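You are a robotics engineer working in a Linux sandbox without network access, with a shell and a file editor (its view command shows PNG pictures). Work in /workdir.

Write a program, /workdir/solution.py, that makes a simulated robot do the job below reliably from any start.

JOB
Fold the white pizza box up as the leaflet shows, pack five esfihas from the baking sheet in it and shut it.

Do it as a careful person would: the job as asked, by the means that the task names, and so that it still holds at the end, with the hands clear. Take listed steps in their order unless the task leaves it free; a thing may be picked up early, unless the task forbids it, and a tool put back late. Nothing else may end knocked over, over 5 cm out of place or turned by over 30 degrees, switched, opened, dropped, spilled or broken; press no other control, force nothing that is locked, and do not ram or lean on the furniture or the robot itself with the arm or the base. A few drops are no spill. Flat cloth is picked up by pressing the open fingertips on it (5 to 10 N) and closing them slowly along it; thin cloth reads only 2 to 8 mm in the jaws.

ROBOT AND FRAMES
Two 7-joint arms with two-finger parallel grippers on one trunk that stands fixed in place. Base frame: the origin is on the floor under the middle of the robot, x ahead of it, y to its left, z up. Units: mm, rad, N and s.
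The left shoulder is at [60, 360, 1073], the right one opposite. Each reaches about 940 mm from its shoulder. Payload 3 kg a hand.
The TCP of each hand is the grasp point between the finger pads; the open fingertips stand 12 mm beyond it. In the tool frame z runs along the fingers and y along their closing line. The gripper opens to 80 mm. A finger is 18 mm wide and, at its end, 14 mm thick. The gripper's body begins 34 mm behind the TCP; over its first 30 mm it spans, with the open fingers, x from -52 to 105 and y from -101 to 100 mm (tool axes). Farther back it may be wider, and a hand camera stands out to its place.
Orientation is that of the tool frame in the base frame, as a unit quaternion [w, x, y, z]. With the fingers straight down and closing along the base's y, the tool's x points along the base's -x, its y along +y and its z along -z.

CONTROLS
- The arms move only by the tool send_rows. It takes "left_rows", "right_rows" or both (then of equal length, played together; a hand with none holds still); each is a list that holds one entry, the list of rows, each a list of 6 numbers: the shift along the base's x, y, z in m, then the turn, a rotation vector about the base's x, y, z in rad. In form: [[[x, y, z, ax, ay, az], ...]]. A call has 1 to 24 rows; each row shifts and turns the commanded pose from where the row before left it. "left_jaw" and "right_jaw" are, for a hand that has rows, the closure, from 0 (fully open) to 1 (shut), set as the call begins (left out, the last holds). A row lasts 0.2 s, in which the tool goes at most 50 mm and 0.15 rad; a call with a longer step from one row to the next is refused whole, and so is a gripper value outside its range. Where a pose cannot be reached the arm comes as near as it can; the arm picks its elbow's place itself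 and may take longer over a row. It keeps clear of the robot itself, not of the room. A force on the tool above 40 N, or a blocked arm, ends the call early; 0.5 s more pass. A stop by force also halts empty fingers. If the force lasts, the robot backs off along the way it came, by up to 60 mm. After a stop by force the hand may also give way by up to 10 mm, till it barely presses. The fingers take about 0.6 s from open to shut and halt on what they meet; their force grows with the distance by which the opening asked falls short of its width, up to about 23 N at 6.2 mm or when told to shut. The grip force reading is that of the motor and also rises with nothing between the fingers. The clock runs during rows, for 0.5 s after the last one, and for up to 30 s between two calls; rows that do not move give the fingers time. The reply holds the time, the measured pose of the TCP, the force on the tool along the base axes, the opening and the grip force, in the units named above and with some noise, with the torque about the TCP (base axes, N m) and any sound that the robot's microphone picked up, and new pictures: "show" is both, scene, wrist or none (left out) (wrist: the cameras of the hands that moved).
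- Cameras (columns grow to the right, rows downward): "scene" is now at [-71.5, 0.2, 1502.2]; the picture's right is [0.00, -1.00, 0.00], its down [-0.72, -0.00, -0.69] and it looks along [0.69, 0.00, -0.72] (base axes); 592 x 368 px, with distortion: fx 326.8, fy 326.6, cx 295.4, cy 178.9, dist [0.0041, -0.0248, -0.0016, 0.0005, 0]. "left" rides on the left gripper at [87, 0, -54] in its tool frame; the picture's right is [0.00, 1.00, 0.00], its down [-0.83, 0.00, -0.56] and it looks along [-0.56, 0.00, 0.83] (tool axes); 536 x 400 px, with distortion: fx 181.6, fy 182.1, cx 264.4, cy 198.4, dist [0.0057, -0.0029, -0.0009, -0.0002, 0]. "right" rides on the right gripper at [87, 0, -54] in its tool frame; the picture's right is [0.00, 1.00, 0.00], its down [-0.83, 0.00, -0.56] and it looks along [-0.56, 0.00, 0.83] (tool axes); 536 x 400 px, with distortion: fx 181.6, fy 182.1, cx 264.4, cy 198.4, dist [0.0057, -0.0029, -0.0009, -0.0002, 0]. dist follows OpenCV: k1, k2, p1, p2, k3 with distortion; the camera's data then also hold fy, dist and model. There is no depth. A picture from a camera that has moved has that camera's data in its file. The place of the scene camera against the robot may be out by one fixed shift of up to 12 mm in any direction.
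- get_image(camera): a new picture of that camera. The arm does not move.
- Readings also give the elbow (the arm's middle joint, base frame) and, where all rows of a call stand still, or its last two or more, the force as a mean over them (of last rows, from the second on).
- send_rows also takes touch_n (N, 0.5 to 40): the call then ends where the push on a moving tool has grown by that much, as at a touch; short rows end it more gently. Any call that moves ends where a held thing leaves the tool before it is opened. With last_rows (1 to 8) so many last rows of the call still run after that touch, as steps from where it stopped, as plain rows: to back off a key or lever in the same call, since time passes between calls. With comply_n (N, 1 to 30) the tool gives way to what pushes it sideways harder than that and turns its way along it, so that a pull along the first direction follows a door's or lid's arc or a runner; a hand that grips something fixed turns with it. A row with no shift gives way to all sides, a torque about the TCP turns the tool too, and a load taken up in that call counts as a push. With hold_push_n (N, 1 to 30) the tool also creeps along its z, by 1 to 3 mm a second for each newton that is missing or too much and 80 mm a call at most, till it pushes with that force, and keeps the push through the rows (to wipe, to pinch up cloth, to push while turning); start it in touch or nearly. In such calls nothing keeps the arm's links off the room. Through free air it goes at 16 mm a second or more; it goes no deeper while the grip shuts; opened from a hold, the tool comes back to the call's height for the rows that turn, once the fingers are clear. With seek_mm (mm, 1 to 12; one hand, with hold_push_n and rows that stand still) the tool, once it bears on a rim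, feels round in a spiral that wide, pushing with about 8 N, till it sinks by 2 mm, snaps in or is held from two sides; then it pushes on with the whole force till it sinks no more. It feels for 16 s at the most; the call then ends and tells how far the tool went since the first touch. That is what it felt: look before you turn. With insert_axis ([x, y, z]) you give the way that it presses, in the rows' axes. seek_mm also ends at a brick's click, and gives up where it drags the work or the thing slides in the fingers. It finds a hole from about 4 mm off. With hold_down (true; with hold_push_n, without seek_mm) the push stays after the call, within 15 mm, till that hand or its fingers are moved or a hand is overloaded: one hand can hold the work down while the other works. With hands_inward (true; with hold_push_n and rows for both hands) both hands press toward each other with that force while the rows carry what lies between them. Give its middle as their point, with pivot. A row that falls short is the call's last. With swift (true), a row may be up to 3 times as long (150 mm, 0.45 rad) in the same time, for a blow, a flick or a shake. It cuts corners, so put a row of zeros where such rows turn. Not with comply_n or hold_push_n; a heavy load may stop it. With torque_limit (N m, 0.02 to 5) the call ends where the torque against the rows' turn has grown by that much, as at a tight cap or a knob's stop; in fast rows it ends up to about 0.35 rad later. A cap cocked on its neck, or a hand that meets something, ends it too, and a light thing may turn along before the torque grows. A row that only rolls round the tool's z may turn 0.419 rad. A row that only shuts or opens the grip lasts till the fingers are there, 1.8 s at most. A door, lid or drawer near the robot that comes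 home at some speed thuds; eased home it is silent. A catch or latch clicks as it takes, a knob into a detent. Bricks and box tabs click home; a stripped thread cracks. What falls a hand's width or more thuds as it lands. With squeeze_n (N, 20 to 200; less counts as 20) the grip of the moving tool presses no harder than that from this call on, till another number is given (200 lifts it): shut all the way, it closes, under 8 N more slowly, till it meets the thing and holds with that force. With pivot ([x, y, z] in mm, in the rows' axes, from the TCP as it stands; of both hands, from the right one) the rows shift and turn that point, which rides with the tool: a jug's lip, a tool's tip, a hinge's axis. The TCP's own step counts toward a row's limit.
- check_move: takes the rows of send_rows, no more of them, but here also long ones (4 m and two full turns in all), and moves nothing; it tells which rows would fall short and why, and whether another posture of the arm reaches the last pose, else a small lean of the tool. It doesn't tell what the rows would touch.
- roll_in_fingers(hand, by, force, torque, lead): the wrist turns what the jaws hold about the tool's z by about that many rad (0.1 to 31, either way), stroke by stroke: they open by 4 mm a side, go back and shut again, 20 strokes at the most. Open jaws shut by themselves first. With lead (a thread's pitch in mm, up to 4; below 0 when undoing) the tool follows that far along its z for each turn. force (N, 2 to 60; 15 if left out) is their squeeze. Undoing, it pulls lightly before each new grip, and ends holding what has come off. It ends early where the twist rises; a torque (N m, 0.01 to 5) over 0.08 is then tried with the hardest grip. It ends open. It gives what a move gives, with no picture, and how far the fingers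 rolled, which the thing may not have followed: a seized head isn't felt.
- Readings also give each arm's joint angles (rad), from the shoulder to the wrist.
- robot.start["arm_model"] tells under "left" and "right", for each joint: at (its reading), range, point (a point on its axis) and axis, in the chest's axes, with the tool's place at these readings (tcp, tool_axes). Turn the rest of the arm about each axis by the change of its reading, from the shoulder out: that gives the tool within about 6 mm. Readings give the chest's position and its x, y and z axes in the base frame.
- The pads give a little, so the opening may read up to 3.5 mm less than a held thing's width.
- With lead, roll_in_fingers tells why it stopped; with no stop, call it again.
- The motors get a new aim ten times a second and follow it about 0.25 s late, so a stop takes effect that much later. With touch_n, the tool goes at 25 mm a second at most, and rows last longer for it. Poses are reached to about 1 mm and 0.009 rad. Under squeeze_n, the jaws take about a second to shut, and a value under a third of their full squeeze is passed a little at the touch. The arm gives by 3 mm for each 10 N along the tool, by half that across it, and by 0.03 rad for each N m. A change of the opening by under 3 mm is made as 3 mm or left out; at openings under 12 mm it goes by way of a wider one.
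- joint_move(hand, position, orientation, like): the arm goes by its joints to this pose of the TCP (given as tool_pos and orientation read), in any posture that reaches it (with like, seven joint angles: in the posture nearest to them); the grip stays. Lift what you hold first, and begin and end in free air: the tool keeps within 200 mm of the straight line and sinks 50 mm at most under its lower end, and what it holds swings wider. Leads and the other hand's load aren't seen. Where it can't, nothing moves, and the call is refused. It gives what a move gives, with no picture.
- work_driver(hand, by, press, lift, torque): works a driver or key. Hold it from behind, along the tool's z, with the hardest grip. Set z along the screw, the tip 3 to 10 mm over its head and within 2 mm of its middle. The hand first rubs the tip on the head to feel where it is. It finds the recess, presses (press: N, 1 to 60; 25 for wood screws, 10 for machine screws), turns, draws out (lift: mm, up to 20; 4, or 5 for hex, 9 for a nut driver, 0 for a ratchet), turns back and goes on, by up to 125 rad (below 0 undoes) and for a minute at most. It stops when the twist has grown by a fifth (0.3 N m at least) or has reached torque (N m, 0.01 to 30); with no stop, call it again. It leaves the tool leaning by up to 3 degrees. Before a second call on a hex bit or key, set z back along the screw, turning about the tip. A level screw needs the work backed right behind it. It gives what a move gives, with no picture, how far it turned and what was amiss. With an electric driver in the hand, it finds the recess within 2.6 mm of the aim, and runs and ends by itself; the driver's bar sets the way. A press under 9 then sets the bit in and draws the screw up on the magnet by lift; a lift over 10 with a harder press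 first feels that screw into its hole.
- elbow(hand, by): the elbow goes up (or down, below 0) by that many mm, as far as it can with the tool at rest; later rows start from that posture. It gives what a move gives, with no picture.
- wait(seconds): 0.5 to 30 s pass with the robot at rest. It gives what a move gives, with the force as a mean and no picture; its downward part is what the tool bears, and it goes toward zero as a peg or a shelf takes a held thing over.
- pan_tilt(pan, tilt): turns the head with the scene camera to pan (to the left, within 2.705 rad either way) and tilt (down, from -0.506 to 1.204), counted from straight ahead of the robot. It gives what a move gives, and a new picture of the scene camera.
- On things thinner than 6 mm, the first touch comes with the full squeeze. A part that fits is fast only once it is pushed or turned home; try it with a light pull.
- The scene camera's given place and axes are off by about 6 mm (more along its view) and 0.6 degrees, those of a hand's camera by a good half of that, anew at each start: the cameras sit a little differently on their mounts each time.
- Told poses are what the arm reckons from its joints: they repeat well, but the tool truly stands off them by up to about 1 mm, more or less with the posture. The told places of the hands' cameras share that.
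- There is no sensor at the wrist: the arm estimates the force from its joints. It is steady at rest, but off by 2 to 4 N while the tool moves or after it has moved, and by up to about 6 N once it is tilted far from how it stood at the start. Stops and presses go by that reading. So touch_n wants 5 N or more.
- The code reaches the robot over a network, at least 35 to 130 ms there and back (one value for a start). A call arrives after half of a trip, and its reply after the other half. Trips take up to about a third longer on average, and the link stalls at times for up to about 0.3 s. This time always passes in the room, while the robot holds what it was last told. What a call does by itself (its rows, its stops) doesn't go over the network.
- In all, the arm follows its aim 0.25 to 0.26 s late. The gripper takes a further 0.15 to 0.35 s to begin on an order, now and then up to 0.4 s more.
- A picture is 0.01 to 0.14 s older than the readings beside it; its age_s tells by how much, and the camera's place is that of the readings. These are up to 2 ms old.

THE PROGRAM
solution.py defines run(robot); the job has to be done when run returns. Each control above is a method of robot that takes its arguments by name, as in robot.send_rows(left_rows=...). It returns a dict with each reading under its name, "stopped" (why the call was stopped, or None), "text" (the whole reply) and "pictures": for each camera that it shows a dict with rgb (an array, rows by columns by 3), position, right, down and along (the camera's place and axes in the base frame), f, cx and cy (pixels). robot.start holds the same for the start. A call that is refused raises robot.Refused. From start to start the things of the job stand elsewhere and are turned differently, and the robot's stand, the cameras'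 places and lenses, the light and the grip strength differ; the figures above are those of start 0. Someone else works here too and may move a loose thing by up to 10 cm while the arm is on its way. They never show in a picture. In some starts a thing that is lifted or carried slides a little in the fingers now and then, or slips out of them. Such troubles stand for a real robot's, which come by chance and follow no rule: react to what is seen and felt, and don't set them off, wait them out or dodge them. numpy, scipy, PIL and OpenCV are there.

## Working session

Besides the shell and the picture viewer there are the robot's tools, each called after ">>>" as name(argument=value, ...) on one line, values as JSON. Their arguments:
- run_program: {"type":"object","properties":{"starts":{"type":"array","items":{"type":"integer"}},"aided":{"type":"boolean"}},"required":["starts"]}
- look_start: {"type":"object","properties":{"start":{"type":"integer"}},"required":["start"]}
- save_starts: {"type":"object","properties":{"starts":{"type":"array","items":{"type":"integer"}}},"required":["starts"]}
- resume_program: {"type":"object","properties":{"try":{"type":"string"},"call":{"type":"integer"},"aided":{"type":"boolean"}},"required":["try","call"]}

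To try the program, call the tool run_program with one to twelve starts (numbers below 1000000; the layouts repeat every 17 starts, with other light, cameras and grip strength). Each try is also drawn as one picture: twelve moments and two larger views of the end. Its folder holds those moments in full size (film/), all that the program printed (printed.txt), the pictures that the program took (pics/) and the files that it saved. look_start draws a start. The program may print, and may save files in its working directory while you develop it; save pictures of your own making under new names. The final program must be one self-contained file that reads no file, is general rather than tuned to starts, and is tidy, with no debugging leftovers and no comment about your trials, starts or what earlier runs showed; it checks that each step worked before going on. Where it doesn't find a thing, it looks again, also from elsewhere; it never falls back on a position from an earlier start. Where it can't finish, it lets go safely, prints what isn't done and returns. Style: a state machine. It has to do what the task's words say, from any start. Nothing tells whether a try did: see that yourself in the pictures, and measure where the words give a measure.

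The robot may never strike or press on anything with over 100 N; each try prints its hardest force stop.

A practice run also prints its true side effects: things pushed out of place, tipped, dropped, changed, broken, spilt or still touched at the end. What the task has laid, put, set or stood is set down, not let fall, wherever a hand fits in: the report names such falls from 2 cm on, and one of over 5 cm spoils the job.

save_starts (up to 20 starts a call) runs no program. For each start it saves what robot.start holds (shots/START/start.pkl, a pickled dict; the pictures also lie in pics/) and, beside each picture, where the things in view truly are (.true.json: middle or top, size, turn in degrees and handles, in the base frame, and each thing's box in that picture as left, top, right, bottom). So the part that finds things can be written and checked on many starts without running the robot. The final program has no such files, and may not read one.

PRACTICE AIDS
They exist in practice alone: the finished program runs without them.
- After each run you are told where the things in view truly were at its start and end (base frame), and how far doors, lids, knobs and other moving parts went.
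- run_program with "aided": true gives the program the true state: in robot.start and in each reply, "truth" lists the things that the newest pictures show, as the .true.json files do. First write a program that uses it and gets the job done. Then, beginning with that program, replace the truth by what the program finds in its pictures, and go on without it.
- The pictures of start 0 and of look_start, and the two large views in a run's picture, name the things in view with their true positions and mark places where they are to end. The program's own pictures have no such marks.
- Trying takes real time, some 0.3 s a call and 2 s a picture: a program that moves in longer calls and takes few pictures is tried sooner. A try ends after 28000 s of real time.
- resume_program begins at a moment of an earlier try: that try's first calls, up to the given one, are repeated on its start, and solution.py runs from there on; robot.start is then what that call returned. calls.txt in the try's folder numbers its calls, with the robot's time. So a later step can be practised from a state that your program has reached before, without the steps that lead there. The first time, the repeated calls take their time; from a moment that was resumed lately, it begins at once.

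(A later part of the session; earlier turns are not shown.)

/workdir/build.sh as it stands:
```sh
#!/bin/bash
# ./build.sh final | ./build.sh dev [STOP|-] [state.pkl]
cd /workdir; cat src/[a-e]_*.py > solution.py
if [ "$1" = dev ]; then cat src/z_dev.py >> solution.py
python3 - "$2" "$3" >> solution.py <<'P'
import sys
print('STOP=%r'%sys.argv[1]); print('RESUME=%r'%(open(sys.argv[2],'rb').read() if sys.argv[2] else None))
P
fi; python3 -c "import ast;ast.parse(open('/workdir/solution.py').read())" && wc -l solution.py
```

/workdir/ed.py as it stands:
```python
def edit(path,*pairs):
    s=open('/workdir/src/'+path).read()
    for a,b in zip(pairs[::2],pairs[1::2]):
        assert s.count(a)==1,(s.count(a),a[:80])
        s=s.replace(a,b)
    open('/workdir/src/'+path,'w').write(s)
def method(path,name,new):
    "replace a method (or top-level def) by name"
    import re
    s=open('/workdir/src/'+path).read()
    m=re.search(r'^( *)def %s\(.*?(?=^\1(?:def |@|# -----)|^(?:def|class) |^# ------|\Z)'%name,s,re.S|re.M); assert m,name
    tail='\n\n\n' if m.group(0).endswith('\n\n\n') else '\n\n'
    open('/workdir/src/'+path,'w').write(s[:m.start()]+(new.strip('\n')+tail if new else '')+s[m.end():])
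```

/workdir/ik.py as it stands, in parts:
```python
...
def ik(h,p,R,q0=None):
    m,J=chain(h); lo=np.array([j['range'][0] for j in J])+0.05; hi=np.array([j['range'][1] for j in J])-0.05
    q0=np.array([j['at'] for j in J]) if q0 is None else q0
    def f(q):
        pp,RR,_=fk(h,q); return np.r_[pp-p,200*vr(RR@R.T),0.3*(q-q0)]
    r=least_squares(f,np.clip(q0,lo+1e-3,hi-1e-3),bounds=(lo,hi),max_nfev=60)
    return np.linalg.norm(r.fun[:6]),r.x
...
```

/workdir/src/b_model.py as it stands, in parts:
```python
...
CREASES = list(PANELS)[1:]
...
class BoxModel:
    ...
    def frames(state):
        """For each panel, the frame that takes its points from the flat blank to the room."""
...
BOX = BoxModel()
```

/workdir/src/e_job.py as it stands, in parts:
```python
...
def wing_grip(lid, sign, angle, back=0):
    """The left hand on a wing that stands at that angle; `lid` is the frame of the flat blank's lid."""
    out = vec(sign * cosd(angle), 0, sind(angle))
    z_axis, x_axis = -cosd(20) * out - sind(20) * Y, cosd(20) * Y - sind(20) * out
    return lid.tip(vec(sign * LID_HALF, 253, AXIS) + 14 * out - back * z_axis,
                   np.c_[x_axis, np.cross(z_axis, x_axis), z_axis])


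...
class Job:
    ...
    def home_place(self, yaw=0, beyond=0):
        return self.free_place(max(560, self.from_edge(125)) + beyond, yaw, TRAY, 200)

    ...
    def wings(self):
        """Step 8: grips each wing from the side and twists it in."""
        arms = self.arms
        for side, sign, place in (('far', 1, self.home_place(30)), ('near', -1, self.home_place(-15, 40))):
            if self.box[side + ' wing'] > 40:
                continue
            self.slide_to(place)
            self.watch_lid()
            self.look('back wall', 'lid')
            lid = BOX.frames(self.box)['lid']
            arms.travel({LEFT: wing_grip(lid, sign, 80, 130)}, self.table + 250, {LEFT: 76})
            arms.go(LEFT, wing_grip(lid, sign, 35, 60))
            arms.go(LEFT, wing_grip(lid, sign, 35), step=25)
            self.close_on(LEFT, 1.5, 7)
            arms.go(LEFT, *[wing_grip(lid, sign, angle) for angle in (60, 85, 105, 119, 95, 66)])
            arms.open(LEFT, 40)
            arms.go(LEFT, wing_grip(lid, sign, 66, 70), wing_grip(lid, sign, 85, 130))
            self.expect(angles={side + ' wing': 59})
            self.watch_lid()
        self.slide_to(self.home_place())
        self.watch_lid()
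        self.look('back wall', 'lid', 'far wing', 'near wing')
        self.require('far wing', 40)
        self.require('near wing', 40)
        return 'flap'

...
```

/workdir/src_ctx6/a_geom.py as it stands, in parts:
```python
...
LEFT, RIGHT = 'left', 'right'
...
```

```bash
cd /workdir && cat > t5.py <<'E'
from dry import *
np.set_printoptions(precision=2)
for y in (200,245):
  for x in (600,620,640):
    o=[]
    for yaw in (-10,-20,-30,-40):
        b={**dict.fromkeys(CREASES,0),'x':x,'y':y,'z':740,'yaw':yaw,'pitch':0,'roll':0,'back wall':31,'lid':9}; lid=BOX.frames(b)['lid']; q=None; r=[]
        for a,bk in((119,0),(80,130),(60,90),(35,60),(35,45),(35,0)):
            p=wing_grip(lid,-1,a,bk); e,q=IK.ik(LEFT,p.origin,p.axes,q); r.append((e,q[5],q[3]))
        o.append('y%d: '%yaw+' '.join('%.0f(%.1f)'%t[:2] for t in r[3:]))
    print(x,y,' | '.join(o))
E
python3 t5.py; grep -n "near wing\|left lid wing\|def wing" -A3 steps2.py | head -30
```

```text
600 200 y-10: 0(0.4) 0(0.4) 0(0.5) | y-20: 0(0.2) 0(0.2) 0(0.2) | y-30: 0(-0.5) 0(-0.5) 0(-0.5) | y-40: 0(-0.1) 0(-0.1) 0(-0.2)
620 200 y-10: 35(-0.5) 37(-0.5) 41(-0.5) | y-20: 9(-0.5) 11(-0.5) 14(-0.5) | y-30: 0(-0.5) 0(-0.5) 0(-0.5) | y-40: 0(-0.1) 0(-0.1) 0(-0.1)
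640 200 y-10: 33(-0.5) 35(-0.5) 38(-0.5) | y-20: 7(-0.5) 8(-0.5) 11(-0.5) | y-30: 0(-0.5) 0(-0.5) 0(-0.5) | y-40: 0(-0.0) 0(-0.1) 0(-0.1)
600 245 y-10: 0(0.3) 0(0.3) 0(0.4) | y-20: 0(-0.5) 0(-0.5) 4(-0.5) | y-30: 0(-0.3) 0(-0.3) 0(-0.4) | y-40: 0(0.0) 0(0.0) 0(-0.1)
620 245 y-10: 24(-0.5) 26(-0.5) 30(-0.5) | y-20: 0(-0.5) 0(-0.5) 2(-0.5) | y-30: 0(-0.3) 0(-0.3) 0(-0.4) | y-40: 0(0.0) 0(0.0) 0(-0.0)
640 245 y-10: 23(-0.5) 25(-0.5) 28(-0.5) | y-20: 0(-0.5) 0(-0.5) 0(-0.5) | y-30: 0(-0.2) 0(-0.3) 0(-0.3) | y-40: 0(0.0) 0(0.0) 0(-0.0)
122:def wing_pose(g,s,th,r,u=164,cam=-1,n=0):
123-    "fingertips at r from the wing's crease, pointing down the lid, closing across a wing that stands at th"
124-    d=A(s*cosd(th),0,sind(th)); x=cam*d; z=-Y
125-    return g.tip(A(s*91.8,u,n)+r*d,np.c_[x,np.cross(z,x),z])
--
151:def wing_gt(g,s,th,rt=14,u=110,om=20,back=0):
152-    d=A(s*cosd(th),0,sind(th)); z=-(cosd(om)*d+sind(om)*Y); x=cosd(om)*Y-sind(om)*d
153-    return g.tip(A(s*91.8,u,0)+rt*d-back*z,np.c_[x,np.cross(z,x),z])
154-def carry(b,f0,f):
--
231:def ang(b): print('  ',[b.T[k]['now'] if k in b.fresh else None for k in ('back wall','lid','lid flap','left lid wing','right lid wing')])
232-def shut(b,f,r=207):
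233-    h=R_; b.go(h,b.shifted(h,Z*10)); b.grip(h,40); b.sync(h)
234-    b.path(h,[f.tip((-57,-105,70),tool(180)),f.tip((-20,-150,70),tool(230,ly=-10)),horn(f,-130,40)],jaw=0.1); b.sync(h)
```

```bash
cd /workdir && python3 - <<'E'
from ed import *
edit('e_job.py',"self.home_place(-15, 40)","self.home_place(-33, 15)")
E
python3 dry.py full 0 3 13 && ./build.sh dev -
```

```text
0 [548. 220.   0.] [568. 220.  45.] [583. 200.   0.] [566. 150.   0.]
3 [498. 275.   0.] [538. 290.  45.] [560. 245.   0.] [516. 195.   0.]
13 [498. 220.   0.] [538. 220.  45.] [560. 200.   0.] [516. 150.   0.]
lock_tabs:517>hover:142 r 3:-2
back_wall:558>hold_front:228 r 3:-2
1614 solution.py
```

```bash
cd /workdir && ./build.sh dev - && ls runs | tail -3
```

```text
1614 solution.py
066_start13
067_start0
067_start13
```

>>> run_program(starts=[0,1,3,5,7,13], aided=true)

```text
start 0: the program ran to its end; ended at 257 s after 114 calls; force stops 0; side effects: esfiha box is still touched; esfiha box right side is still touched; picture: runs/068_start0/film.png
truly, at the start (base frame, mm): white pizza box middle [637.0, 195.0, 741.0], turned -17.0 degrees; esfiha middle [691.0, -175.0, 753.0], turned -85.0 degrees; white pizza box inside top [638.0, 197.0, 743.0], turned -17.0 degrees; esfiha middle [749.0, -117.0, 753.0], turned 135.0 degrees; esfiha middle [662.0, -85.0, 753.0], turned -155.0 degrees; esfiha middle [601.0, -145.0, 753.0], turned -15.0 degrees; esfiha middle [632.0, -233.0, 753.0], turned 55.0 degrees; white pizza box left side middle [525.0, 230.0, 741.0], turned to 0.0 degrees (shut 90.0, open 0.0); white pizza box back wall middle [674.0, 312.0, 741.0], turned to -0.0 degrees (shut 90.0, open 0.0); white pizza box left back ear middle [562.0, 346.0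, 741.0], turned to 0.0 degrees (shut 90.0, open 0.0); baking sheet middle [661.0, -145.0, 745.0], turned 135.0 degrees; white pizza box right side middle [749.0, 160.0, 741.0], turned to 0.0 degrees (shut 90.0, open 0.0); white pizza box front wall middle [601.0, 78.0, 741.0], turned to -0.0 degrees (shut 90.0, open 0.0); white pizza box right back ear middle [785.0, 276.0, 741.0], turned to 0.0 degrees (shut 90.0, open 0.0); white pizza box left front ear middle [489.0, 112.0, 741.0], turned to 0.0 degrees (shut 90.0, open 0.0); white pizza box lid middle [709.0, 423.0, 741.0], turned to 0.0 degrees (shut 90.0, open 0.0)
truly, at the end (base frame, mm): white pizza box middle [574.0, 224.0, 741.0], turned 44.0 degrees; esfiha middle [691.0, -175.0, 753.0], turned -85.0 degrees; white pizza box inside top [572.0, 225.0, 743.0], turned 44.0 degrees; esfiha middle [749.0, -117.0, 753.0], turned 135.0 degrees; esfiha middle [662.0, -85.0, 753.0], turned -155.0 degrees; esfiha middle [601.0, -145.0, 753.0], turned -15.0 degrees; esfiha middle [632.0, -233.0, 753.0], turned 55.0 degrees; white pizza box right back ear middle [558.0, 348.0, 762.0], turned to 84.6 degrees (shut 90.0, open 0.0); white pizza box right side middle [644.0, 291.0, 762.0], turned to 89.8 degrees (shut 90.0, open 0.0); white pizza box back wall middle [489.0, 313.0, 742.0], turned to 0.3 degrees (shut 90.0, open 0.0); white pizza box wall top middle [641.0, 153.0, 783.0], turned to 79.4 degrees (shut 90.0, open 0.0); white pizza box right front ear middle [693.0, 202.0, 762.0], turned to 89.5 degrees (shut 90.0, open 0.0); white pizza box left front ear middle [590.0, 104.0, 763.0], turned to 89.5 degrees (shut 90.0, open 0.0); white pizza box inner wall middle [639.0, 156.0, 764.0], turned to 99.4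 degrees (shut 90.0, open 0.0); white pizza box front wall middle [644.0, 150.0, 762.0], turned to 89.4 degrees (shut 90.0, open 0.0); white pizza box left back ear middle [452.0, 245.0, 762.0], turned to 89.0 degrees (shut 90.0, open 0.0)
truly, parts that move: white pizza box left side turns from 90 (shut) to 0 (open) degrees: 0 at the start, 0 to 140.7 on the way, 88.5 at the end; white pizza box back wall turns from 90 (shut) to 0 (open) degrees: -0 at the start, -2.8 to 0.9 on the way, 0.3 at the end; white pizza box left back ear turns from 90 (shut) to 0 (open) degrees: 0 at the start, -7.8 to 169.4 on the way, 89 at the end; white pizza box right side turns from 90 (shut) to 0 (open) degrees: 0 at the start, 0 to 90.2 on the way, 89.8 at the end; white pizza box front wall turns from 90 (shut) to 0 (open) degrees: -0 at the start, -0 to 91.6 on the way, 89.4 at the end; white pizza box right back ear turns from 90 (shut) to 0 (open) degrees: 0 at the start, 0 to 166.5 on the way, 84.6 at the end; white pizza box left front ear turns from 90 (shut) to 0 (open) degrees: 0 at the start, -7.7 to 157 on the way, 89.5 at the end; white pizza box lid turns from 90 (shut) to 0 (open) degrees: 0 at the start, -0.2 to 0 on the way, -0.2 at the end
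SETBACK lock_tabs 114 the right hand fell short of its aim

start 1: the program ran to its end; ended at 38 s after 14 calls; force stops 1, the hardest at 40 N; side effects: esfiha box is still touched; esfiha box lid is still touched; picture: runs/068_start1/film.png
truly, at the start (base frame, mm): white pizza box middle [642.0, 258.0, 745.0], turned -32.0 degrees; esfiha middle [672.0, -180.0, 753.0], turned 145.0 degrees; white pizza box inside top [643.0, 259.0, 747.0], turned -32.0 degrees; esfiha middle [556.0, -63.0, 753.0], turned -135.0 degrees; esfiha middle [614.0, -122.0, 753.0], turned 5.0 degrees; esfiha middle [524.0, -150.0, 753.0], turned -65.0 degrees; esfiha middle [584.0, -211.0, 753.0], turned 75.0 degrees; white pizza box front wall middle [578.0, 153.0, 745.0], turned to -0.0 degrees (shut 90.0, open 0.0); white pizza box wall top middle [566.0, 133.0, 745.0], turned to -0.0 degrees (shut 90.0, open 0.0); white pizza box inner wall middle [553.0, 113.0, 745.0], turned to -0.0 degrees (shut 90.0, open 0.0); white pizza box right front ear middle [677.0, 91.0, 749.0], turned to -0.0 degrees (shut 90.0, open 0.0); white pizza box left front ear middle [478.0, 213.0, 742.0], turned to 0.2 degrees (shut 90.0, open 0.0); white pizza box right side middle [742.0, 196.0, 749.0], turned to -0.0 degrees (shut 90.0, open 0.0); white pizza box left side middle [543.0, 319.0, 742.0], turned to 0.1 degrees (shut 90.0, open 0.0); baking sheet middle [584.0, -151.0, 745.0], turned -135.0 degrees; white pizza box back wall middle [706.0, 362.0, 746.0], turned to 0.0 degrees (shut 90.0, open 0.0)
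truly, at the end (base frame, mm): white pizza box middle [589.0, 249.0, 742.0], turned -22.0 degrees; esfiha middle [672.0, -180.0, 753.0], turned 145.0 degrees; white pizza box inside top [590.0, 251.0, 744.0], turned -22.0 degrees; esfiha middle [556.0, -63.0, 753.0], turned -135.0 degrees; esfiha middle [614.0, -122.0, 753.0], turned 5.0 degrees; esfiha middle [524.0, -150.0, 753.0], turned -65.0 degrees; esfiha middle [584.0, -211.0, 753.0], turned 75.0 degrees; white pizza box lid middle [680.0, 471.0, 742.0], turned to -0.0 degrees (shut 90.0, open 0.0); white pizza box front wall middle [542.0, 136.0, 742.0], turned to 0.6 degrees (shut 90.0, open 0.0); white pizza box left lid wing middle [581.0, 514.0, 742.0], turned to 1.1 degrees (shut 90.0, open 0.0); white pizza box wall top middle [533.0, 114.0, 742.0], turned to -0.0 degrees (shut 90.0, open 0.0); white pizza box left front ear middle [434.0, 179.0, 742.0], turned to 0.5 degrees (shut 90.0, open 0.0); white pizza box back wall middle [635.0, 362.0, 742.0], turned to -0.0 degrees (shut 90.0, open 0.0); white pizza box inner wall middle [525.0, 92.0, 743.0], turned to -0.0 degrees (shut 90.0, open 0.0); white pizza box left side middle [480.0, 294.0, 742.0], turned to 0.6 degrees (shut 90.0, open 0.0); white pizza box left back ear middle [527.0, 406.0, 742.0], turned to 0.4 degrees (shut 90.0, open 0.0)
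truly, parts that move: white pizza box front wall turns from 90 (shut) to 0 (open) degrees: -0 at the start, -0 to 1.1 on the way, 0.6 at the end; white pizza box wall top turns from 90 (shut) to 0 (open) degrees: -0 at the start, -0 to -0 on the way, -0 at the end; white pizza box inner wall turns from 90 (shut) to 0 (open) degrees: -0 at the start, -0 to -0 on the way, -0 at the end; white pizza box right front ear turns from 90 (shut) to 0 (open) degrees: -0 at the start, -0 to -0 on the way, -0 at the end; white pizza box left front ear turns from 90 (shut) to 0 (open) degrees: 0.2 at the start, 0.2 to 1 on the way, 0.5 at the end; white pizza box right side turns from 90 (shut) to 0 (open) degrees: -0 at the start, -0 to -0 on the way, -0 at the end; white pizza box left side turns from 90 (shut) to 0 (open) degrees: 0.1 at the start, 0.1 to 0.6 on the way, 0.6 at the end; white pizza box back wall turns from 90 (shut) to 0 (open) degrees: 0 at the start, 0 to 3.1 on the way, -0 at the end
SETBACK overhang 14 a move was stopped: stopped in row 16 (left hand): the force on the tool passed its limit at 40 N (t

start 3: the program ran to its end; ended at 151 s after 63 calls; force stops 0; side effects: esfiha box right side is still touched; picture: runs/068_start3/film.png
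truly, at the start (base frame, mm): white pizza box middle [639.0, 300.0, 742.0], turned -15.0 degrees; esfiha middle [696.0, -39.0, 753.0], turned 107.0 degrees; white pizza box inside top [640.0, 301.0, 744.0], turned -15.0 degrees; esfiha middle [552.0, 5.0, 753.0], turned -43.0 degrees; esfiha middle [539.0, -87.0, 753.0], turned 27.0 degrees; esfiha middle [634.0, 30.0, 753.0], turned 177.0 degrees; esfiha middle [617.0, -63.0, 753.0], turned -113.0 degrees; white pizza box left front ear middle [493.0, 211.0, 742.0], turned to 0.0 degrees (shut 90.0, open 0.0); white pizza box left side middle [526.0, 331.0, 742.0], turned to 0.0 degrees (shut 90.0, open 0.0); white pizza box front wall middle [607.0, 182.0, 742.0], turned to -0.0 degrees (shut 90.0, open 0.0); white pizza box wall top middle [600.0, 159.0, 742.0], turned to -0.0 degrees (shut 90.0, open 0.0); white pizza box inner wall middle [594.0, 136.0, 742.0], turned to -0.0 degrees (shut 90.0, open 0.0); baking sheet middle [605.0, -23.0, 745.0], turned 107.0 degrees; white pizza box left back ear middle [559.0, 448.0, 742.0], turned to -0.0 degrees (shut 90.0, open 0.0); white pizza box back wall middle [672.0, 418.0, 742.0], turned to -0.0 degrees (shut 90.0, open 0.0); white pizza box right front ear middle [719.0, 149.0, 742.0], turned to -0.0 degrees (shut 90.0, open 0.0)
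truly, at the end (base frame, mm): white pizza box middle [539.0, 296.0, 741.0], turned 45.0 degrees; esfiha middle [696.0, -39.0, 753.0], turned 107.0 degrees; white pizza box inside top [538.0, 297.0, 743.0], turned 45.0 degrees; esfiha middle [552.0, 5.0, 753.0], turned -43.0 degrees; esfiha middle [539.0, -87.0, 753.0], turned 27.0 degrees; esfiha middle [634.0, 30.0, 753.0], turned 177.0 degrees; esfiha middle [617.0, -63.0, 753.0], turned -113.0 degrees; white pizza box right back ear middle [519.0, 419.0, 762.0], turned to 83.4 degrees (shut 90.0, open 0.0); white pizza box right side middle [607.0, 364.0, 762.0], turned to 89.5 degrees (shut 90.0, open 0.0); white pizza box back wall middle [452.0, 382.0, 742.0], turned to 0.3 degrees (shut 90.0, open 0.0); white pizza box left side middle [462.0, 218.0, 757.0], turned to 49.9 degrees (shut 90.0, open 0.0); white pizza box right front ear middle [661.0, 275.0, 762.0], turned to 84.6 degrees (shut 90.0, open 0.0); white pizza box left front ear middle [550.0, 131.0, 757.0], turned to 0.3 degrees (shut 90.0, open 0.0); white pizza box left back ear middle [376.0, 303.0, 757.0], turned to 0.0 degrees (shut 90.0, open 0.0); white pizza box right lid wing middle [443.0, 543.0, 742.0], turned to 1.2 degrees (shut 90.0, open 0.0); white pizza box front wall middle [626.0, 210.0, 742.0], turned to 0.3 degrees (shut 90.0, open 0.0)
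truly, parts that move: white pizza box left front ear turns from 90 (shut) to 0 (open) degrees: 0 at the start, 0 to 0.3 on the way, 0.3 at the end; white pizza box left side turns from 90 (shut) to 0 (open) degrees: 0 at the start, 0 to 57.4 on the way, 49.9 at the end; white pizza box front wall turns from 90 (shut) to 0 (open) degrees: -0 at the start, -0 to 0.4 on the way, 0.3 at the end; white pizza box wall top turns from 90 (shut) to 0 (open) degrees: -0 at the start, -0 to -0 on the way, -0 at the end; white pizza box inner wall turns from 90 (shut) to 0 (open) degrees: -0 at the start, -0 to -0 on the way, -0 at the end; white pizza box left back ear turns from 90 (shut) to 0 (open) degrees: -0 at the start, -0 to -0 on the way, 0 at the end; white pizza box back wall turns from 90 (shut) to 0 (open) degrees: -0 at the start, -3.2 to 0.7 on the way, 0.3 at the end; white pizza box right front ear turns from 90 (shut) to 0 (open) degrees: -0 at the start, -0 to 166.9 on the way, 84.6 at the end
SETBACK near_ears 63 the right hand fell short of its aim

start 5: the program ran to its end; ended at 267 s after 126 calls; force stops 0; side effects: esfiha box right side is still touched; picture: runs/068_start5/film.png
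truly, at the start (base frame, mm): white pizza box middle [672.0, 242.0, 741.0], turned -11.0 degrees; esfiha middle [669.0, -146.0, 753.0], turned -81.0 degrees; white pizza box inside top [672.0, 244.0, 743.0], turned -11.0 degrees; esfiha middle [578.0, -123.0, 753.0], turned -11.0 degrees; esfiha middle [615.0, -208.0, 753.0], turned 59.0 degrees; esfiha middle [723.0, -84.0, 753.0], turned 139.0 degrees; esfiha middle [634.0, -58.0, 753.0], turned -151.0 degrees; baking sheet middle [638.0, -118.0, 745.0], turned 139.0 degrees; white pizza box left front ear middle [534.0, 142.0, 741.0], turned to 0.0 degrees (shut 90.0, open 0.0); white pizza box left side middle [557.0, 264.0, 741.0], turned to 0.0 degrees (shut 90.0, open 0.0); white pizza box front wall middle [649.0, 122.0, 741.0], turned to -0.0 degrees (shut 90.0, open 0.0); white pizza box wall top middle [645.0, 98.0, 741.0], turned to 0.0 degrees (shut 90.0, open 0.0); white pizza box inner wall middle [641.0, 75.0, 741.0], turned to 0.0 degrees (shut 90.0, open 0.0); white pizza box left back ear middle [580.0, 383.0, 741.0], turned to 0.0 degrees (shut 90.0, open 0.0); white pizza box back wall middle [695.0, 362.0, 741.0], turned to -0.0 degrees (shut 90.0, open 0.0); white pizza box right front ear middle [764.0, 99.0, 741.0], turned to 0.0 degrees (shut 90.0, open 0.0)
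truly, at the end (base frame, mm): white pizza box middle [572.0, 253.0, 742.0], turned 44.0 degrees; esfiha middle [669.0, -146.0, 753.0], turned -81.0 degrees; white pizza box inside top [571.0, 255.0, 743.0], turned 44.0 degrees; esfiha middle [578.0, -123.0, 753.0], turned -11.0 degrees; esfiha middle [615.0, -208.0, 753.0], turned 59.0 degrees; esfiha middle [723.0, -84.0, 753.0], turned 139.0 degrees; esfiha middle [634.0, -58.0, 753.0], turned -151.0 degrees; white pizza box right back ear middle [553.0, 377.0, 762.0], turned to 83.5 degrees (shut 90.0, open 0.0); white pizza box right side middle [641.0, 321.0, 762.0], turned to 90.5 degrees (shut 90.0, open 0.0); white pizza box back wall middle [486.0, 341.0, 742.0], turned to 0.4 degrees (shut 90.0, open 0.0); white pizza box wall top middle [641.0, 183.0, 783.0], turned to 79.7 degrees (shut 90.0, open 0.0); white pizza box left front ear middle [590.0, 133.0, 763.0], turned to 89.5 degrees (shut 90.0, open 0.0); white pizza box right front ear middle [691.0, 233.0, 762.0], turned to 89.5 degrees (shut 90.0, open 0.0); white pizza box inner wall middle [638.0, 186.0, 764.0], turned to 99.2 degrees (shut 90.0, open 0.0); white pizza box front wall middle [643.0, 181.0, 762.0], turned to 89.4 degrees (shut 90.0, open 0.0); white pizza box left side middle [502.0, 186.0, 762.0], turned to 88.7 degrees (shut 90.0, open 0.0)
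truly, parts that move: white pizza box left front ear turns from 90 (shut) to 0 (open) degrees: 0 at the start, -6.9 to 167.5 on the way, 89.5 at the end; white pizza box left side turns from 90 (shut) to 0 (open) degrees: 0 at the start, 0 to 140.2 on the way, 88.7 at the end; white pizza box front wall turns from 90 (shut) to 0 (open) degrees: -0 at the start, -0 to 91.6 on the way, 89.4 at the end; white pizza box wall top turns from 90 (shut) to 0 (open) degrees: 0 at the start, 0 to 98.3 on the way, 79.7 at the end; white pizza box inner wall turns from 90 (shut) to 0 (open) degrees: 0 at the start, 0 to 113.4 on the way, 99.2 at the end; white pizza box left back ear turns from 90 (shut) to 0 (open) degrees: 0 at the start, -7.1 to 169.1 on the way, 86.1 at the end; white pizza box back wall turns from 90 (shut) to 0 (open) degrees: -0 at the start, -3.2 to 0.4 on the way, 0.4 at the end; white pizza box right front ear turns from 90 (shut) to 0 (open) degrees: 0 at the start, -2.9 to 166.4 on the way, 89.5 at the end
SETBACK lock_tabs 126 the right hand fell short of its aim

start 7: the program ran to its end; ended at 321 s after 155 calls; force stops 0; side effects: esfiha box right side is still touched; picture: runs/068_start7/film.png
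truly, at the start (base frame, mm): white pizza box middle [628.0, 279.0, 741.0], turned 29.0 degrees; esfiha middle [751.0, -60.0, 753.0], turned -156.0 degrees; white pizza box inside top [627.0, 280.0, 743.0], turned 29.0 degrees; esfiha middle [742.0, -145.0, 753.0], turned 64.0 degrees; esfiha middle [663.0, -93.0, 753.0], turned 134.0 degrees; esfiha middle [654.0, -175.0, 753.0], turned -6.0 degrees; esfiha middle [672.0, -12.0, 753.0], turned -86.0 degrees; white pizza box left side middle [525.0, 223.0, 741.0], turned to 0.0 degrees (shut 90.0, open 0.0); white pizza box front wall middle [686.0, 172.0, 741.0], turned to -0.0 degrees (shut 90.0, open 0.0); white pizza box back wall middle [569.0, 386.0, 741.0], turned to -0.0 degrees (shut 90.0, open 0.0); white pizza box wall top middle [698.0, 151.0, 741.0], turned to 0.0 degrees (shut 90.0, open 0.0); white pizza box left front ear middle [585.0, 114.0, 741.0], turned to 0.0 degrees (shut 90.0, open 0.0); white pizza box right side middle [730.0, 335.0, 741.0], turned to 0.0 degrees (shut 90.0, open 0.0); white pizza box left back ear middle [467.0, 329.0, 741.0], turned to 0.0 degrees (shut 90.0, open 0.0); white pizza box inner wall middle [709.0, 130.0, 741.0], turned to 0.0 degrees (shut 90.0, open 0.0); white pizza box right front ear middle [790.0, 226.0, 741.0], turned to 0.0 degrees (shut 90.0, open 0.0)
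truly, at the end (base frame, mm): white pizza box middle [576.0, 264.0, 741.0], turned 44.0 degrees; esfiha middle [751.0, -60.0, 753.0], turned -156.0 degrees; white pizza box inside top [575.0, 265.0, 743.0], turned 44.0 degrees; esfiha middle [742.0, -145.0, 753.0], turned 64.0 degrees; esfiha middle [663.0, -93.0, 753.0], turned 134.0 degrees; esfiha middle [654.0, -175.0, 753.0], turned -6.0 degrees; esfiha middle [672.0, -12.0, 753.0], turned -86.0 degrees; white pizza box right back ear middle [558.0, 386.0, 762.0], turned to 85.6 degrees (shut 90.0, open 0.0); white pizza box right side middle [645.0, 331.0, 762.0], turned to 90.4 degrees (shut 90.0, open 0.0); white pizza box back wall middle [490.0, 351.0, 742.0], turned to 0.3 degrees (shut 90.0, open 0.0); white pizza box wall top middle [645.0, 193.0, 783.0], turned to 79.3 degrees (shut 90.0, open 0.0); white pizza box left front ear middle [594.0, 143.0, 763.0], turned to 89.5 degrees (shut 90.0, open 0.0); white pizza box right front ear middle [695.0, 243.0, 762.0], turned to 89.5 degrees (shut 90.0, open 0.0); white pizza box inner wall middle [642.0, 196.0, 764.0], turned to 99.5 degrees (shut 90.0, open 0.0); white pizza box front wall middle [647.0, 191.0, 762.0], turned to 89.4 degrees (shut 90.0, open 0.0); white pizza box left side middle [506.0, 196.0, 762.0], turned to 88.5 degrees (shut 90.0, open 0.0)
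truly, parts that move: white pizza box left side turns from 90 (shut) to 0 (open) degrees: 0 at the start, 0 to 139.7 on the way, 88.5 at the end; white pizza box front wall turns from 90 (shut) to 0 (open) degrees: -0 at the start, -0 to 91.6 on the way, 89.4 at the end; white pizza box back wall turns from 90 (shut) to 0 (open) degrees: -0 at the start, -3.1 to 0.3 on the way, 0.3 at the end; white pizza box wall top turns from 90 (shut) to 0 (open) degrees: 0 at the start, 0 to 98.2 on the way, 79.3 at the end; white pizza box left front ear turns from 90 (shut) to 0 (open) degrees: 0 at the start, -5.9 to 172 on the way, 89.5 at the end; white pizza box right side turns from 90 (shut) to 0 (open) degrees: 0 at the start, 0 to 90.6 on the way, 90.4 at the end; white pizza box left back ear turns from 90 (shut) to 0 (open) degrees: 0 at the start, -6 to 171.7 on the way, 87.3 at the end; white pizza box inner wall turns from 90 (shut) to 0 (open) degrees: 0 at the start, 0 to 114.8 on the way, 99.5 at the end
SETBACK lock_tabs 155 the right hand fell short of its aim

start 13: the program ran to its end; ended at 134 s after 52 calls; force stops 0; side effects: esfiha box right side is still touched; esfiha box left side is still touched; picture: runs/068_start13/film.png
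truly, at the start (base frame, mm): white pizza box middle [590.0, 247.0, 741.0], turned -6.0 degrees; esfiha middle [684.0, -195.0, 753.0], turned 75.0 degrees; white pizza box inside top [590.0, 249.0, 743.0], turned -6.0 degrees; esfiha middle [604.0, -242.0, 753.0], turned 5.0 degrees; esfiha middle [589.0, -78.0, 753.0], turned -75.0 degrees; esfiha middle [596.0, -160.0, 753.0], turned 145.0 degrees; esfiha middle [676.0, -110.0, 753.0], turned -145.0 degrees; white pizza box back wall middle [603.0, 369.0, 741.0], turned to -0.0 degrees (shut 90.0, open 0.0); white pizza box left side middle [473.0, 260.0, 741.0], turned to 0.0 degrees (shut 90.0, open 0.0); baking sheet middle [638.0, -156.0, 745.0], turned 5.0 degrees; white pizza box right side middle [706.0, 234.0, 741.0], turned to 0.0 degrees (shut 90.0, open 0.0); white pizza box left back ear middle [487.0, 381.0, 741.0], turned to 0.0 degrees (shut 90.0, open 0.0); white pizza box front wall middle [576.0, 126.0, 741.0], turned to -0.0 degrees (shut 90.0, open 0.0); white pizza box right back ear middle [719.0, 355.0, 741.0], turned to 0.0 degrees (shut 90.0, open 0.0); white pizza box wall top middle [573.0, 102.0, 741.0], turned to 0.0 degrees (shut 90.0, open 0.0); white pizza box left front ear middle [460.0, 137.0, 741.0], turned to 0.0 degrees (shut 90.0, open 0.0)
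truly, at the end (base frame, mm): white pizza box middle [536.0, 220.0, 747.0], turned 45.0 degrees; esfiha middle [684.0, -195.0, 753.0], turned 75.0 degrees; white pizza box inside top [535.0, 221.0, 749.0], turned 45.0 degrees; esfiha middle [604.0, -242.0, 753.0], turned 5.0 degrees; esfiha middle [589.0, -78.0, 753.0], turned -75.0 degrees; esfiha middle [596.0, -160.0, 753.0], turned 145.0 degrees; esfiha middle [676.0, -110.0, 753.0], turned -145.0 degrees; white pizza box right side middle [600.0, 285.0, 771.0], turned to 104.1 degrees (shut 90.0, open 0.0); white pizza box left side middle [460.0, 143.0, 761.0], turned to 57.1 degrees (shut 90.0, open 0.0); white pizza box right back ear middle [514.0, 370.0, 770.0], turned to 0.1 degrees (shut 90.0, open 0.0); white pizza box left back ear middle [374.0, 229.0, 761.0], turned to 0.0 degrees (shut 90.0, open 0.0); white pizza box left front ear middle [548.0, 56.0, 761.0], turned to 0.0 degrees (shut 90.0, open 0.0); white pizza box right front ear middle [688.0, 197.0, 771.0], turned to 0.2 degrees (shut 90.0, open 0.0); white pizza box back wall middle [450.0, 306.0, 747.0], turned to -1.8 degrees (shut 90.0, open 0.0); white pizza box front wall middle [623.0, 134.0, 748.0], turned to 0.3 degrees (shut 90.0, open 0.0); white pizza box wall top middle [640.0, 117.0, 748.0], turned to -0.0 degrees (shut 90.0, open 0.0)
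truly, parts that move: white pizza box back wall turns from 90 (shut) to 0 (open) degrees: -0 at the start, -2.9 to -0 on the way, -1.8 at the end; white pizza box left side turns from 90 (shut) to 0 (open) degrees: 0 at the start, 0 to 57.3 on the way, 57.1 at the end; white pizza box right side turns from 90 (shut) to 0 (open) degrees: 0 at the start, 0 to 104.1 on the way, 104.1 at the end; white pizza box left back ear turns from 90 (shut) to 0 (open) degrees: 0 at the start, 0 to 0 on the way, 0 at the end; white pizza box front wall turns from 90 (shut) to 0 (open) degrees: -0 at the start, -0 to 0.3 on the way, 0.3 at the end; white pizza box right back ear turns from 90 (shut) to 0 (open) degrees: 0 at the start, 0 to 0.1 on the way, 0.1 at the end; white pizza box wall top turns from 90 (shut) to 0 (open) degrees: 0 at the start, 0 to 0 on the way, -0 at the end; white pizza box left front ear turns from 90 (shut) to 0 (open) degrees: 0 at the start, 0 to 0 on the way, 0 at the end
SETBACK far_side 52 a move was stopped: stopped in row 14 (left hand): the arm was blocked (arm near the other arm); the
```

```bash
cd /workdir && for s in 0 1 3 5 7 13; do echo "== $s"; grep -E "LOOK|STATE (overh|near_s|far_s)|CRUTCH|MOUNTS|heard" runs/068_start$s/log.txt | cut -c1-130 | sed 's/clock.*//' | awk '{printf "%s\n",$0}' | grep -v "^STATE near_s\|^STATE far_s" | head -34; grep -B3 SETBACK runs/068_start$s/log.txt | cut -c1-330; done > tmp/o.txt; wc tmp/o.txt; cat tmp/o.txt | cut -c1-300
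```

```text
 122 1668 8126 tmp/o.txt
== 0
STATE overhang at call 4 t=2 table 740.0 edge [458.6  -0.1] sheet [ 656.6 -145.5  136.5] 
LOOK 7 err [ 0.8 -1.1  0.3 -0.5] agr 0.63 n2 5s 
LOOK 17 err [-0.1 -1.2 -1.5  0.2] agr 0.76 n2 3s 
LOOK 21 err [-0.3  5.9 -1.5  0.1] agr 0.50 n2 4s 
LOOK 24 err [-0.2  1.5 -1.5  0.8] agr 0.48 n2 4s 
MOUNTS [-3.7  5.5  8.7 -0.6  0.4  0.8] [ 3.8 -3.5  1.1 -0.2 -0.3  0.2] [ 2.2  1.  -1.1 -0.4 -0.1  0.2]
STATE overhang at call 25 t=59 table 739.2 edge [459.   -0.4] sheet [ 660.  -145.5  134.2] 
LOOK 28 err [-1.4  0.1 -1.5 -0.2] agr 0.83 n2 5s 
LOOK 34 err [-0.1  0.9 -2.7 -0.3] agr 0.88 n1 1s 
LOOK 42 err [ 0.9  1.5 -1.5 -0.3] agr 0.64 n1 2s FS 61/56 
LOOK 52 err [ 1.2  2.1 -1.5 -0.3] agr 0.64 n1 3s FS 58/51 FFE 83/86 FBE 86/85 
LOOK 62 err [-0.4  1.2 -1.5 -0.7] agr 0.77 n1 2s NS 51/50 
LOOK 79 err [-0.7  0.6 -1.5  0.1] agr 0.71 n1 3s NS 83/77 NFE 80/81 NBE 95/89 
LOOK 91 err [-0.3  0.6 -0.5 -0.2] agr 0.64 n1 2s NFE 98/81 NBE 96/89? FW 38/38 
  110 lock_tabs:1242 R[-56 -98  18] F[0 0 0] g11.2/23 | IW=101 WT=80 heard: click, click  
  112 let_go:941 R[-56 -97  17] F[0 2 0] g40.3/0 | IW=99  
  113 let_go:942 R[-55 -98  82] F[ 0  3 -1] g40.3/0 |   
  114 hover:874 R[-45 -72 162] F[0 1 1] g80.0/0 |   
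SETBACK lock_tabs the right hand fell short of its aim
== 1
STATE overhang at call 4 t=2 table 740.0 edge [404.1  -0. ] sheet [ 575.1 -147.    45.8] 
LOOK 7 err [-1.2 -0.9 -3.7  0.4] agr 0.53 n2 4s 
  12 overhang:1025 R[-51 -64   7] F[ 2 -2  8] g0.0/24 |   
  13 overhang:1030 L[-28 220   7] F[ 2 -1  7] g0.0/24 R[-51 -64   7] F[ 2 -1  8] g0.0/24 |   
  14 overhang:1032 L[-117  163    8] F[ 1  0 -1] g0.0/0 R[ -76 -115    9] F[ 1  0 -2] g0.0/24 | BW=-0 box 589 249 742 y-22 t0 stopped in row 16 (left hand): the force on the tool passed its limit at 40 N (the readings are from after the 
SETBACK overhang a move was stopped: stopped in row 16 (left hand): the force on the tool passed its limit at 40 N (the readings are from after the stop); the commanded pose is now the measured one
== 3
STATE overhang at call 4 t=2 table 740.0 edge [403.5  -0.1] sheet [598.5 -24.  105.8] 
LOOK 7 err [-5.1 -0.8 -0.7 -0.3] agr 0.69 n2 4s 
LOOK 19 err [-4.7 -1.2 -0.5  0.3] agr 0.77 n2 4s 
LOOK 23 err [ 6.5  2.6 -0.5  0.5] agr 0.64 n2 4s 
CRUTCH pose
LOOK 26 err [ 0.9 -7.3 -0.5  0.5] agr 0.53 n2 3s 
CRUTCH pose
MOUNTS [-6.7 -3.1 18.2 -0.4  0.7 -0.7] [-2.1 -3.4  5.7 -0.1  0.2 -0.1] [-0.   4.2 10.7 -0.   0.2 -0.3]
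STATE overhang at call 27 t=60 table 740.2 edge [408.9   0.1] sheet [606.9 -21.  106.5] 
LOOK 30 err [ 0.4  0.9 -0.5  0.4] agr 0.83 n2 3s 
LOOK 36 err [ 1.1  1.  -2.3  0.4] agr 0.92 n1 1s 
LOOK 44 err [ 0.6  0.9 -0.5  0.5] agr 0.60 n1 2s FS 61/56 
LOOK 54 err [ 0.9  1.6 -0.5  0.5] agr 0.60 n1 3s FS 53/51 FFE 86/85 FBE 85/84 
  61 let_go:941 R[-107    1   20] F[ 3 -2  6] g39.2/0 | NS=50  
  62 let_go:942 R[-145    1   70] F[ 2 -3  0] g39.6/0 |   
  63 hover:874 R[-129   -7  143] F[ 1 -3  0] g79.6/0 |   
SETBACK near_ears the right hand fell short of its aim
== 5
STATE overhang at call 4 t=2 table 740.0 edge [456.7   0.2] sheet [ 635.2 -121.5  138.8] 
LOOK 7 err [-1.  -0.2  0.3  0.4] agr 0.58 n2 4s 
LOOK 18 err [-1.9 -1.2 -0.8 -0.2] agr 0.71 n2 3s 
LOOK 22 err [ 0.2  2.  -0.8 -0.1] agr 0.73 n2 3s 
LOOK 25 err [ 0.5  0.2 -0.8  0.2] agr 0.52 n2 4s 
MOUNTS [-2.4  0.7  2.3 -0.  -0.1  0.1] [-1.3 -0.2  3.4 -0.3  0.4 -0.1] [ 3.   4.9 -9.3 -0.2  0.5  0.1]
STATE overhang at call 26 t=58 table 739.9 edge [457.6   0.3] sheet [ 637.6 -117.   138.8] 
LOOK 29 err [-0.1  0.1 -0.8  0.1] agr 0.86 n2 3s 
LOOK 39 err [ 0.1  0.5 -0.8 -0.1] agr 0.74 n2 3s 
MOUNTS [-2.4  0.7  2.3 -0.  -0.1  0.1] [-1.3 -0.2  3.4 -0.3  0.4 -0.1] [ 3.   4.9 -9.3 -0.2  0.5  0.1]
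STATE overhang at call 39 t=95 table 739.9 edge [457.6   0.3] sheet [ 637.6 -117.   138.8] 
LOOK 42 err [-0.3  0.3 -0.8 -0.2] agr 0.90 n2 4s 
LOOK 48 err [-0.7 -0.6 -1.1  0.5] agr 0.95 n1 1s 
LOOK 56 err [-0.3  0.8 -0.8  0.5] agr 0.66 n1 2s FS 61/56 
LOOK 66 err [-0.2  1.6 -0.8  0.7] agr 0.66 n1 3s FS 53/50 FFE 83/84 FBE 113/84 
CRUTCH far back ear
LOOK 76 err [-0.1 -0.7 -0.8  0.5] agr 0.77 n1 2s NS 51/50 
LOOK 93 err [-0.5 -0.1 -0.8 -0.2] agr 0.78 n1 3s NS 78/76 NFE 86/85 NBE 12/86 
CRUTCH near back ear
LOOK 105 err [-2.1 -1.7 -0.8  0. ] agr 0.73 n1 2s NBE 96/86? FW 36/34 
  122 lock_tabs:1242 R[-57 -99  14] F[ 2 -4  0] g10.8/36 | WT=80 IW=101 heard: click, click  
  124 let_go:941 R[-57 -99  14] F[ 0 -1  0] g40.3/0 | IW=99  
  125 let_go:942 R[-57 -99  78] F[ 0 -1 -1] g40.3/0 |   
  126 hover:874 R[-46 -73 162] F[-1 -2  1] g80.1/0 |   
SETBACK lock_tabs the right hand fell short of its aim
== 7
STATE overhang at call 4 t=2 table 740.0 edge [462.7   0.1] sheet [708.7 -99.  173.2] 
LOOK 7 err [ 3.7 -0.8  0.3 -0.3] agr 0.69 n2 4s 
LOOK 19 err [ 3.5 -0.4 -0.8  0. ] agr 0.78 n3 4s 
LOOK 23 err [-2.3  3.4 -0.8  0.2] agr 0.57 n2 4s 
LOOK 26 err [-1.   0.6 -0.8  0.1] agr 0.69 n2 4s 
MOUNTS [ 0.5  2.5  5.9 -0.3  0.7 -0.2] [-0.5 -5.  -5.9 -0.5 -0.6  0.1] [ 3.1  0.1 -2.2  0.2 -0.   0.1]
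STATE overhang at call 27 t=61 table 739.9 edge [460.4  -0.1] sheet [706.4 -99.  172.5] 
LOOK 30 err [ 0.5 -1.4 -0.8  0. ] agr 0.75 n2 4s 
LOOK 40 err [ 1.  -1.7  0.2 -0.3] agr 0.70 n2 4s 
MOUNTS [ 0.5  2.5  5.9 -0.3  0.7 -0.2] [-0.5 -5.  -5.9 -0.5 -0.6  0.1] [ 3.1  0.1 -2.2  0.2 -0.   0.1]
STATE overhang at call 40 t=99 table 739.9 edge [460.4  -0.1] sheet [706.4 -99.  172.5] 
LOOK 43 err [ 1.  -1.9  0.2 -0.4] agr 0.77 n2 3s 
LOOK 54 err [ 0.6 -1.6 -1.   0.4] agr 0.72 n2 4s 
MOUNTS [ 0.5  2.5  5.9 -0.3  0.7 -0.2] [-0.5 -5.  -5.9 -0.5 -0.6  0.1] [ 3.1  0.1 -2.2  0.2 -0.   0.1]
STATE overhang at call 54 t=125 table 739.7 edge [460.4  -0.1] sheet [706.4 -99.  172.5] 
LOOK 57 err [ 0.6 -1.5 -1.   0.3] agr 0.78 n2 3s 
LOOK 68 err [ 1.2 -1.1 -1.2  0.3] agr 0.72 n2 3s 
MOUNTS [ 0.5  2.5  5.9 -0.3  0.7 -0.2] [-0.5 -5.  -5.9 -0.5 -0.6  0.1] [ 3.1  0.1 -2.2  0.2 -0.   0.1]
STATE overhang at call 68 t=150 table 739.5 edge [460.4  -0.1] sheet [706.4 -99.  172.5] 
LOOK 71 err [ 0.6 -0.5 -1.2  0.2] agr 0.77 n2 4s 
LOOK 77 err [ 1.2  0.4 -2.  -0.6] agr 0.80 n1 1s 
LOOK 85 err [ 1.7  1.5 -1.2 -0.4] agr 0.51 n1 2s FS 62/56 
LOOK 95 err [ 2.1  1.8 -1.2  0. ] agr 0.55 n1 3s FS 58/51 FFE 83/86 FBE 87/86 
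LOOK 105 err [ 1.3 -2.1 -1.2 -0.3] agr 0.75 n1 2s NS 51/50 
LOOK 122 err [ 1.4 -1.7 -1.2 -0.6] agr 0.73 n1 4s NS 81/75 NFE 88/88 NBE 9/87 
CRUTCH near back ear
LOOK 134 err [ 0.3 -3.3 -0.2  0.4] agr 0.70 n1 2s NS 83/75? FW 35/32 
  152 lock_tabs:1245 R[-56 -98  12] F[3 3 0] g9.1/39 |  heard: click, click  
  153 let_go:941 R[-56 -99  12] F[-1  2 -1] g40.2/0 | IW=100  
  154 let_go:942 R[-56 -98  77] F[0 1 0] g40.2/0 |   
  155 hover:874 R[-47 -76 161] F[ 0  0 -1] g80.1/0 |   
SETBACK lock_tabs the right hand fell short of its aim
== 13
STATE overhang at call 4 t=1 table 740.0 edge [411.6  -0.3] sheet [ 638.1 -157.5    5.2] 
LOOK 7 err [ 1.4 -0.9  0.3 -0.6] agr 0.75 n2 4s 
LOOK 18 err [ 2.3 -1.1 -0.9 -0.7] agr 0.81 n2 3s 
LOOK 22 err [-1.3  0.7 -0.9 -0.1] agr 0.49 n2 4s 
LOOK 25 err [ 0.7 -0.  -0.9 -0.5] agr 0.60 n2 4s 
MOUNTS [-2.4  2.3  8.3 -0.6  0.6  0.4] [ 0.3 -0.2 -4.  -0.1  0.4 -0.5] [-0.1 -2.1 -3.7  0.   0.3 -0.7]
STATE overhang at call 26 t=60 table 739.8 edge [408.4   0.1] sheet [ 637.9 -156.     6. ] 
LOOK 29 err [ 0.4  0.1 -0.9 -0. ] agr 0.82 n2 4s 
LOOK 39 err [ 0.4 -0.2 -0.7  0.1] agr 0.73 n2 4s 
MOUNTS [-2.4  2.3  8.3 -0.6  0.6  0.4] [ 0.3 -0.2 -4.  -0.1  0.4 -0.5] [-0.1 -2.1 -3.7  0.   0.3 -0.7]
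STATE overhang at call 39 t=99 table 740.0 edge [408.4   0.1] sheet [ 637.9 -156.     6. ] 
LOOK 42 err [ 0.4 -0.3 -0.7  0.1] agr 0.85 n2 3s 
LOOK 48 err [ 0.6  0.8 -1.5  0.4] agr 0.84 n1 1s 
  50 far_side:1093 L[106   0  71] F[ 0 -1 -1] g80.0/0 |   
  51 close_on:916 L[104   0  72] F[-3  0  1] g2.7/28 | FS=40 box 538 221 814 y45 t4  
  52 far_side:1097 L[93  0 20] F[0 0 0] g2.7/28 R[-108   -1   18] F[0 1 1] g2.7/28 | NS=57 FS=104 box 536 220 748 y45 t2 stopped in row 14 (left hand): the arm was blocked (arm near the other arm); the commanded pose is now the mea 
SETBACK far_side a move was stopped: stopped in row 14 (left hand): the arm was blocked (arm near the other arm); the commanded pose is now the measured one
```

```bash
cd /workdir && tail -2 runs/068_start3/calls.txt | cut -c1-600; tail -1 runs/068_start0/calls.txt | cut -c1-400; sed -n 1,16p runs/068_start1/log.txt | cut -c1-200; grep -A9 "STATE overhang at call 27" runs/068_start7/log.txt | cut -c1-160;  grep -E "overhang:10[23][0-9] L.*R.*box" runs/068_start7/log.txt | cut -c1-200
```

```text
62 149.3 s send_rows
63 150.9 s send_rows
114 256.7 s send_rows
STATE survey at call 0 t=0 table 740.0 edge None sheet None clock 28:31
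  1 survey:984 L[-102  100  308] F[ 1 -1 -1] g79.9/0 R[-102 -319  308] F[ 0  2 -2] g79.9/0 | box 642 258 745 y-32 t2 baking sheet 584 -151 745 y-135 t0  
STATE overhang at call 4 t=2 table 740.0 edge [404.1  -0. ] sheet [ 575.1 -147.    45.8] clock 29:14
  5 overhang:1014 L[-29 218 115] F[ 2  0 -2] g0.0/24 R[-51 -65 114] F[ 1  1 -2] g0.0/24 |   
LOOK 7 err [-1.2 -0.9 -3.7  0.4] agr 0.53 n2 4s 
  8 overhang:1019 L[-27 220  27] F[ 3  1 -3] g0.0/24 R[-51 -64  27] F[ 0 -1 -3] g0.0/24 |   
  9 overhang:1022 R[-52 -64   8] F[2 0 0] g0.0/24 | BW=2 box 642 258 743 y-32 t1 stopped in row 7 (right hand): the force on the tool changed by as much as was asked; the commanded pose now l 
  10 overhang:1025 R[-51 -64   8] F[ 1 -1  4] g0.0/25 |   
  11 overhang:1025 R[-51 -64   7] F[ 2 -1  6] g0.0/25 |   
  12 overhang:1025 R[-51 -64   7] F[ 2 -2  8] g0.0/24 |   
  13 overhang:1030 L[-28 220   7] F[ 2 -1  7] g0.0/24 R[-51 -64   7] F[ 2 -1  8] g0.0/24 |   
  14 overhang:1032 L[-117  163    8] F[ 1  0 -1] g0.0/0 R[ -76 -115    9] F[ 1  0 -2] g0.0/24 | BW=-0 box 589 249 742 y-22 t0 stopped in row 16 (left hand): the force on the tool passed its limit at 4
SETBACK overhang a move was stopped: stopped in row 16 (left hand): the force on the tool passed its limit at 40 N (the readings are from after the stop); the commanded pose is now the measured one
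END 14 
STATE overhang at call 27 t=61 table 739.9 edge [460.4  -0.1] sheet [706.4 -99.  172.5] clock 31:13
  28 overhang:1014 L[-37 217 115] F[-2  2  1] g0.0/32 R[-44 -63 115] F[-2  0  0] g0.0/33 |   
LOOK 30 err [ 0.5 -1.4 -0.8  0. ] agr 0.75 n2 4s 
  31 overhang:1019 L[-38 218  26] F[0 1 1] g0.0/32 R[-43 -64  26] F[ 0  0 -1] g0.0/33 |   
  32 overhang:1022 R[-42 -63   8] F[-1  0  0] g0.0/33 |  stopped in row 8 (right hand): the force on the tool changed by as much as was asked; the commanded pos
  33 overhang:1025 R[-42 -63   7] F[-3 -1  6] g0.0/33 |   
  34 overhang:1025 R[-42 -63   7] F[-4 -2  9] g0.0/33 |   
  35 overhang:1030 L[-37 218   7] F[-5  0 12] g0.0/32 R[-42 -63   7] F[-1 -1  8] g0.0/33 |   
  36 overhang:1032 L[-35 223   7] F[-1  2 11] g0.0/32 R[-96 -51   7] F[ 4 -4  7] g0.0/33 | box 569 261 741 y5 t0  
  37 overhang:1033 L[-35 222 115] F[-3  1  1] g0.0/32 R[-100  -50  114] F[-1  0 -2] g0.0/32 |   
  14 overhang:1032 L[ -7 222   6] F[-5  3 12] g0.0/32 R[-157  -19    7] F[ 4 -5  8] g0.0/33 | box 589 262 742 y10 t0  
  36 overhang:1032 L[-35 223   7] F[-1  2 11] g0.0/32 R[-96 -51   7] F[ 4 -4  7] g0.0/33 | box 569 261 741 y5 t0  
  50 overhang:1032 L[-36 217   6] F[-4  0 13] g0.0/31 R[-66 -62   7] F[ 6 -2  9] g0.0/32 | box 561 260 741 y3 t0  
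  64 overhang:1032 L[-36 217   7] F[-4  3 14] g0.0/33 R[-54 -64   7] F[5 0 9] g0.0/32 | box 557 259 741 y1 t0  
  65 overhang:1033 L[-37 215 115] F[-1 -1  0] g0.0/33 R[-59 -64 114] F[-1  0 -2] g0.0/32 | box 555 259 742 y1 t0  
```

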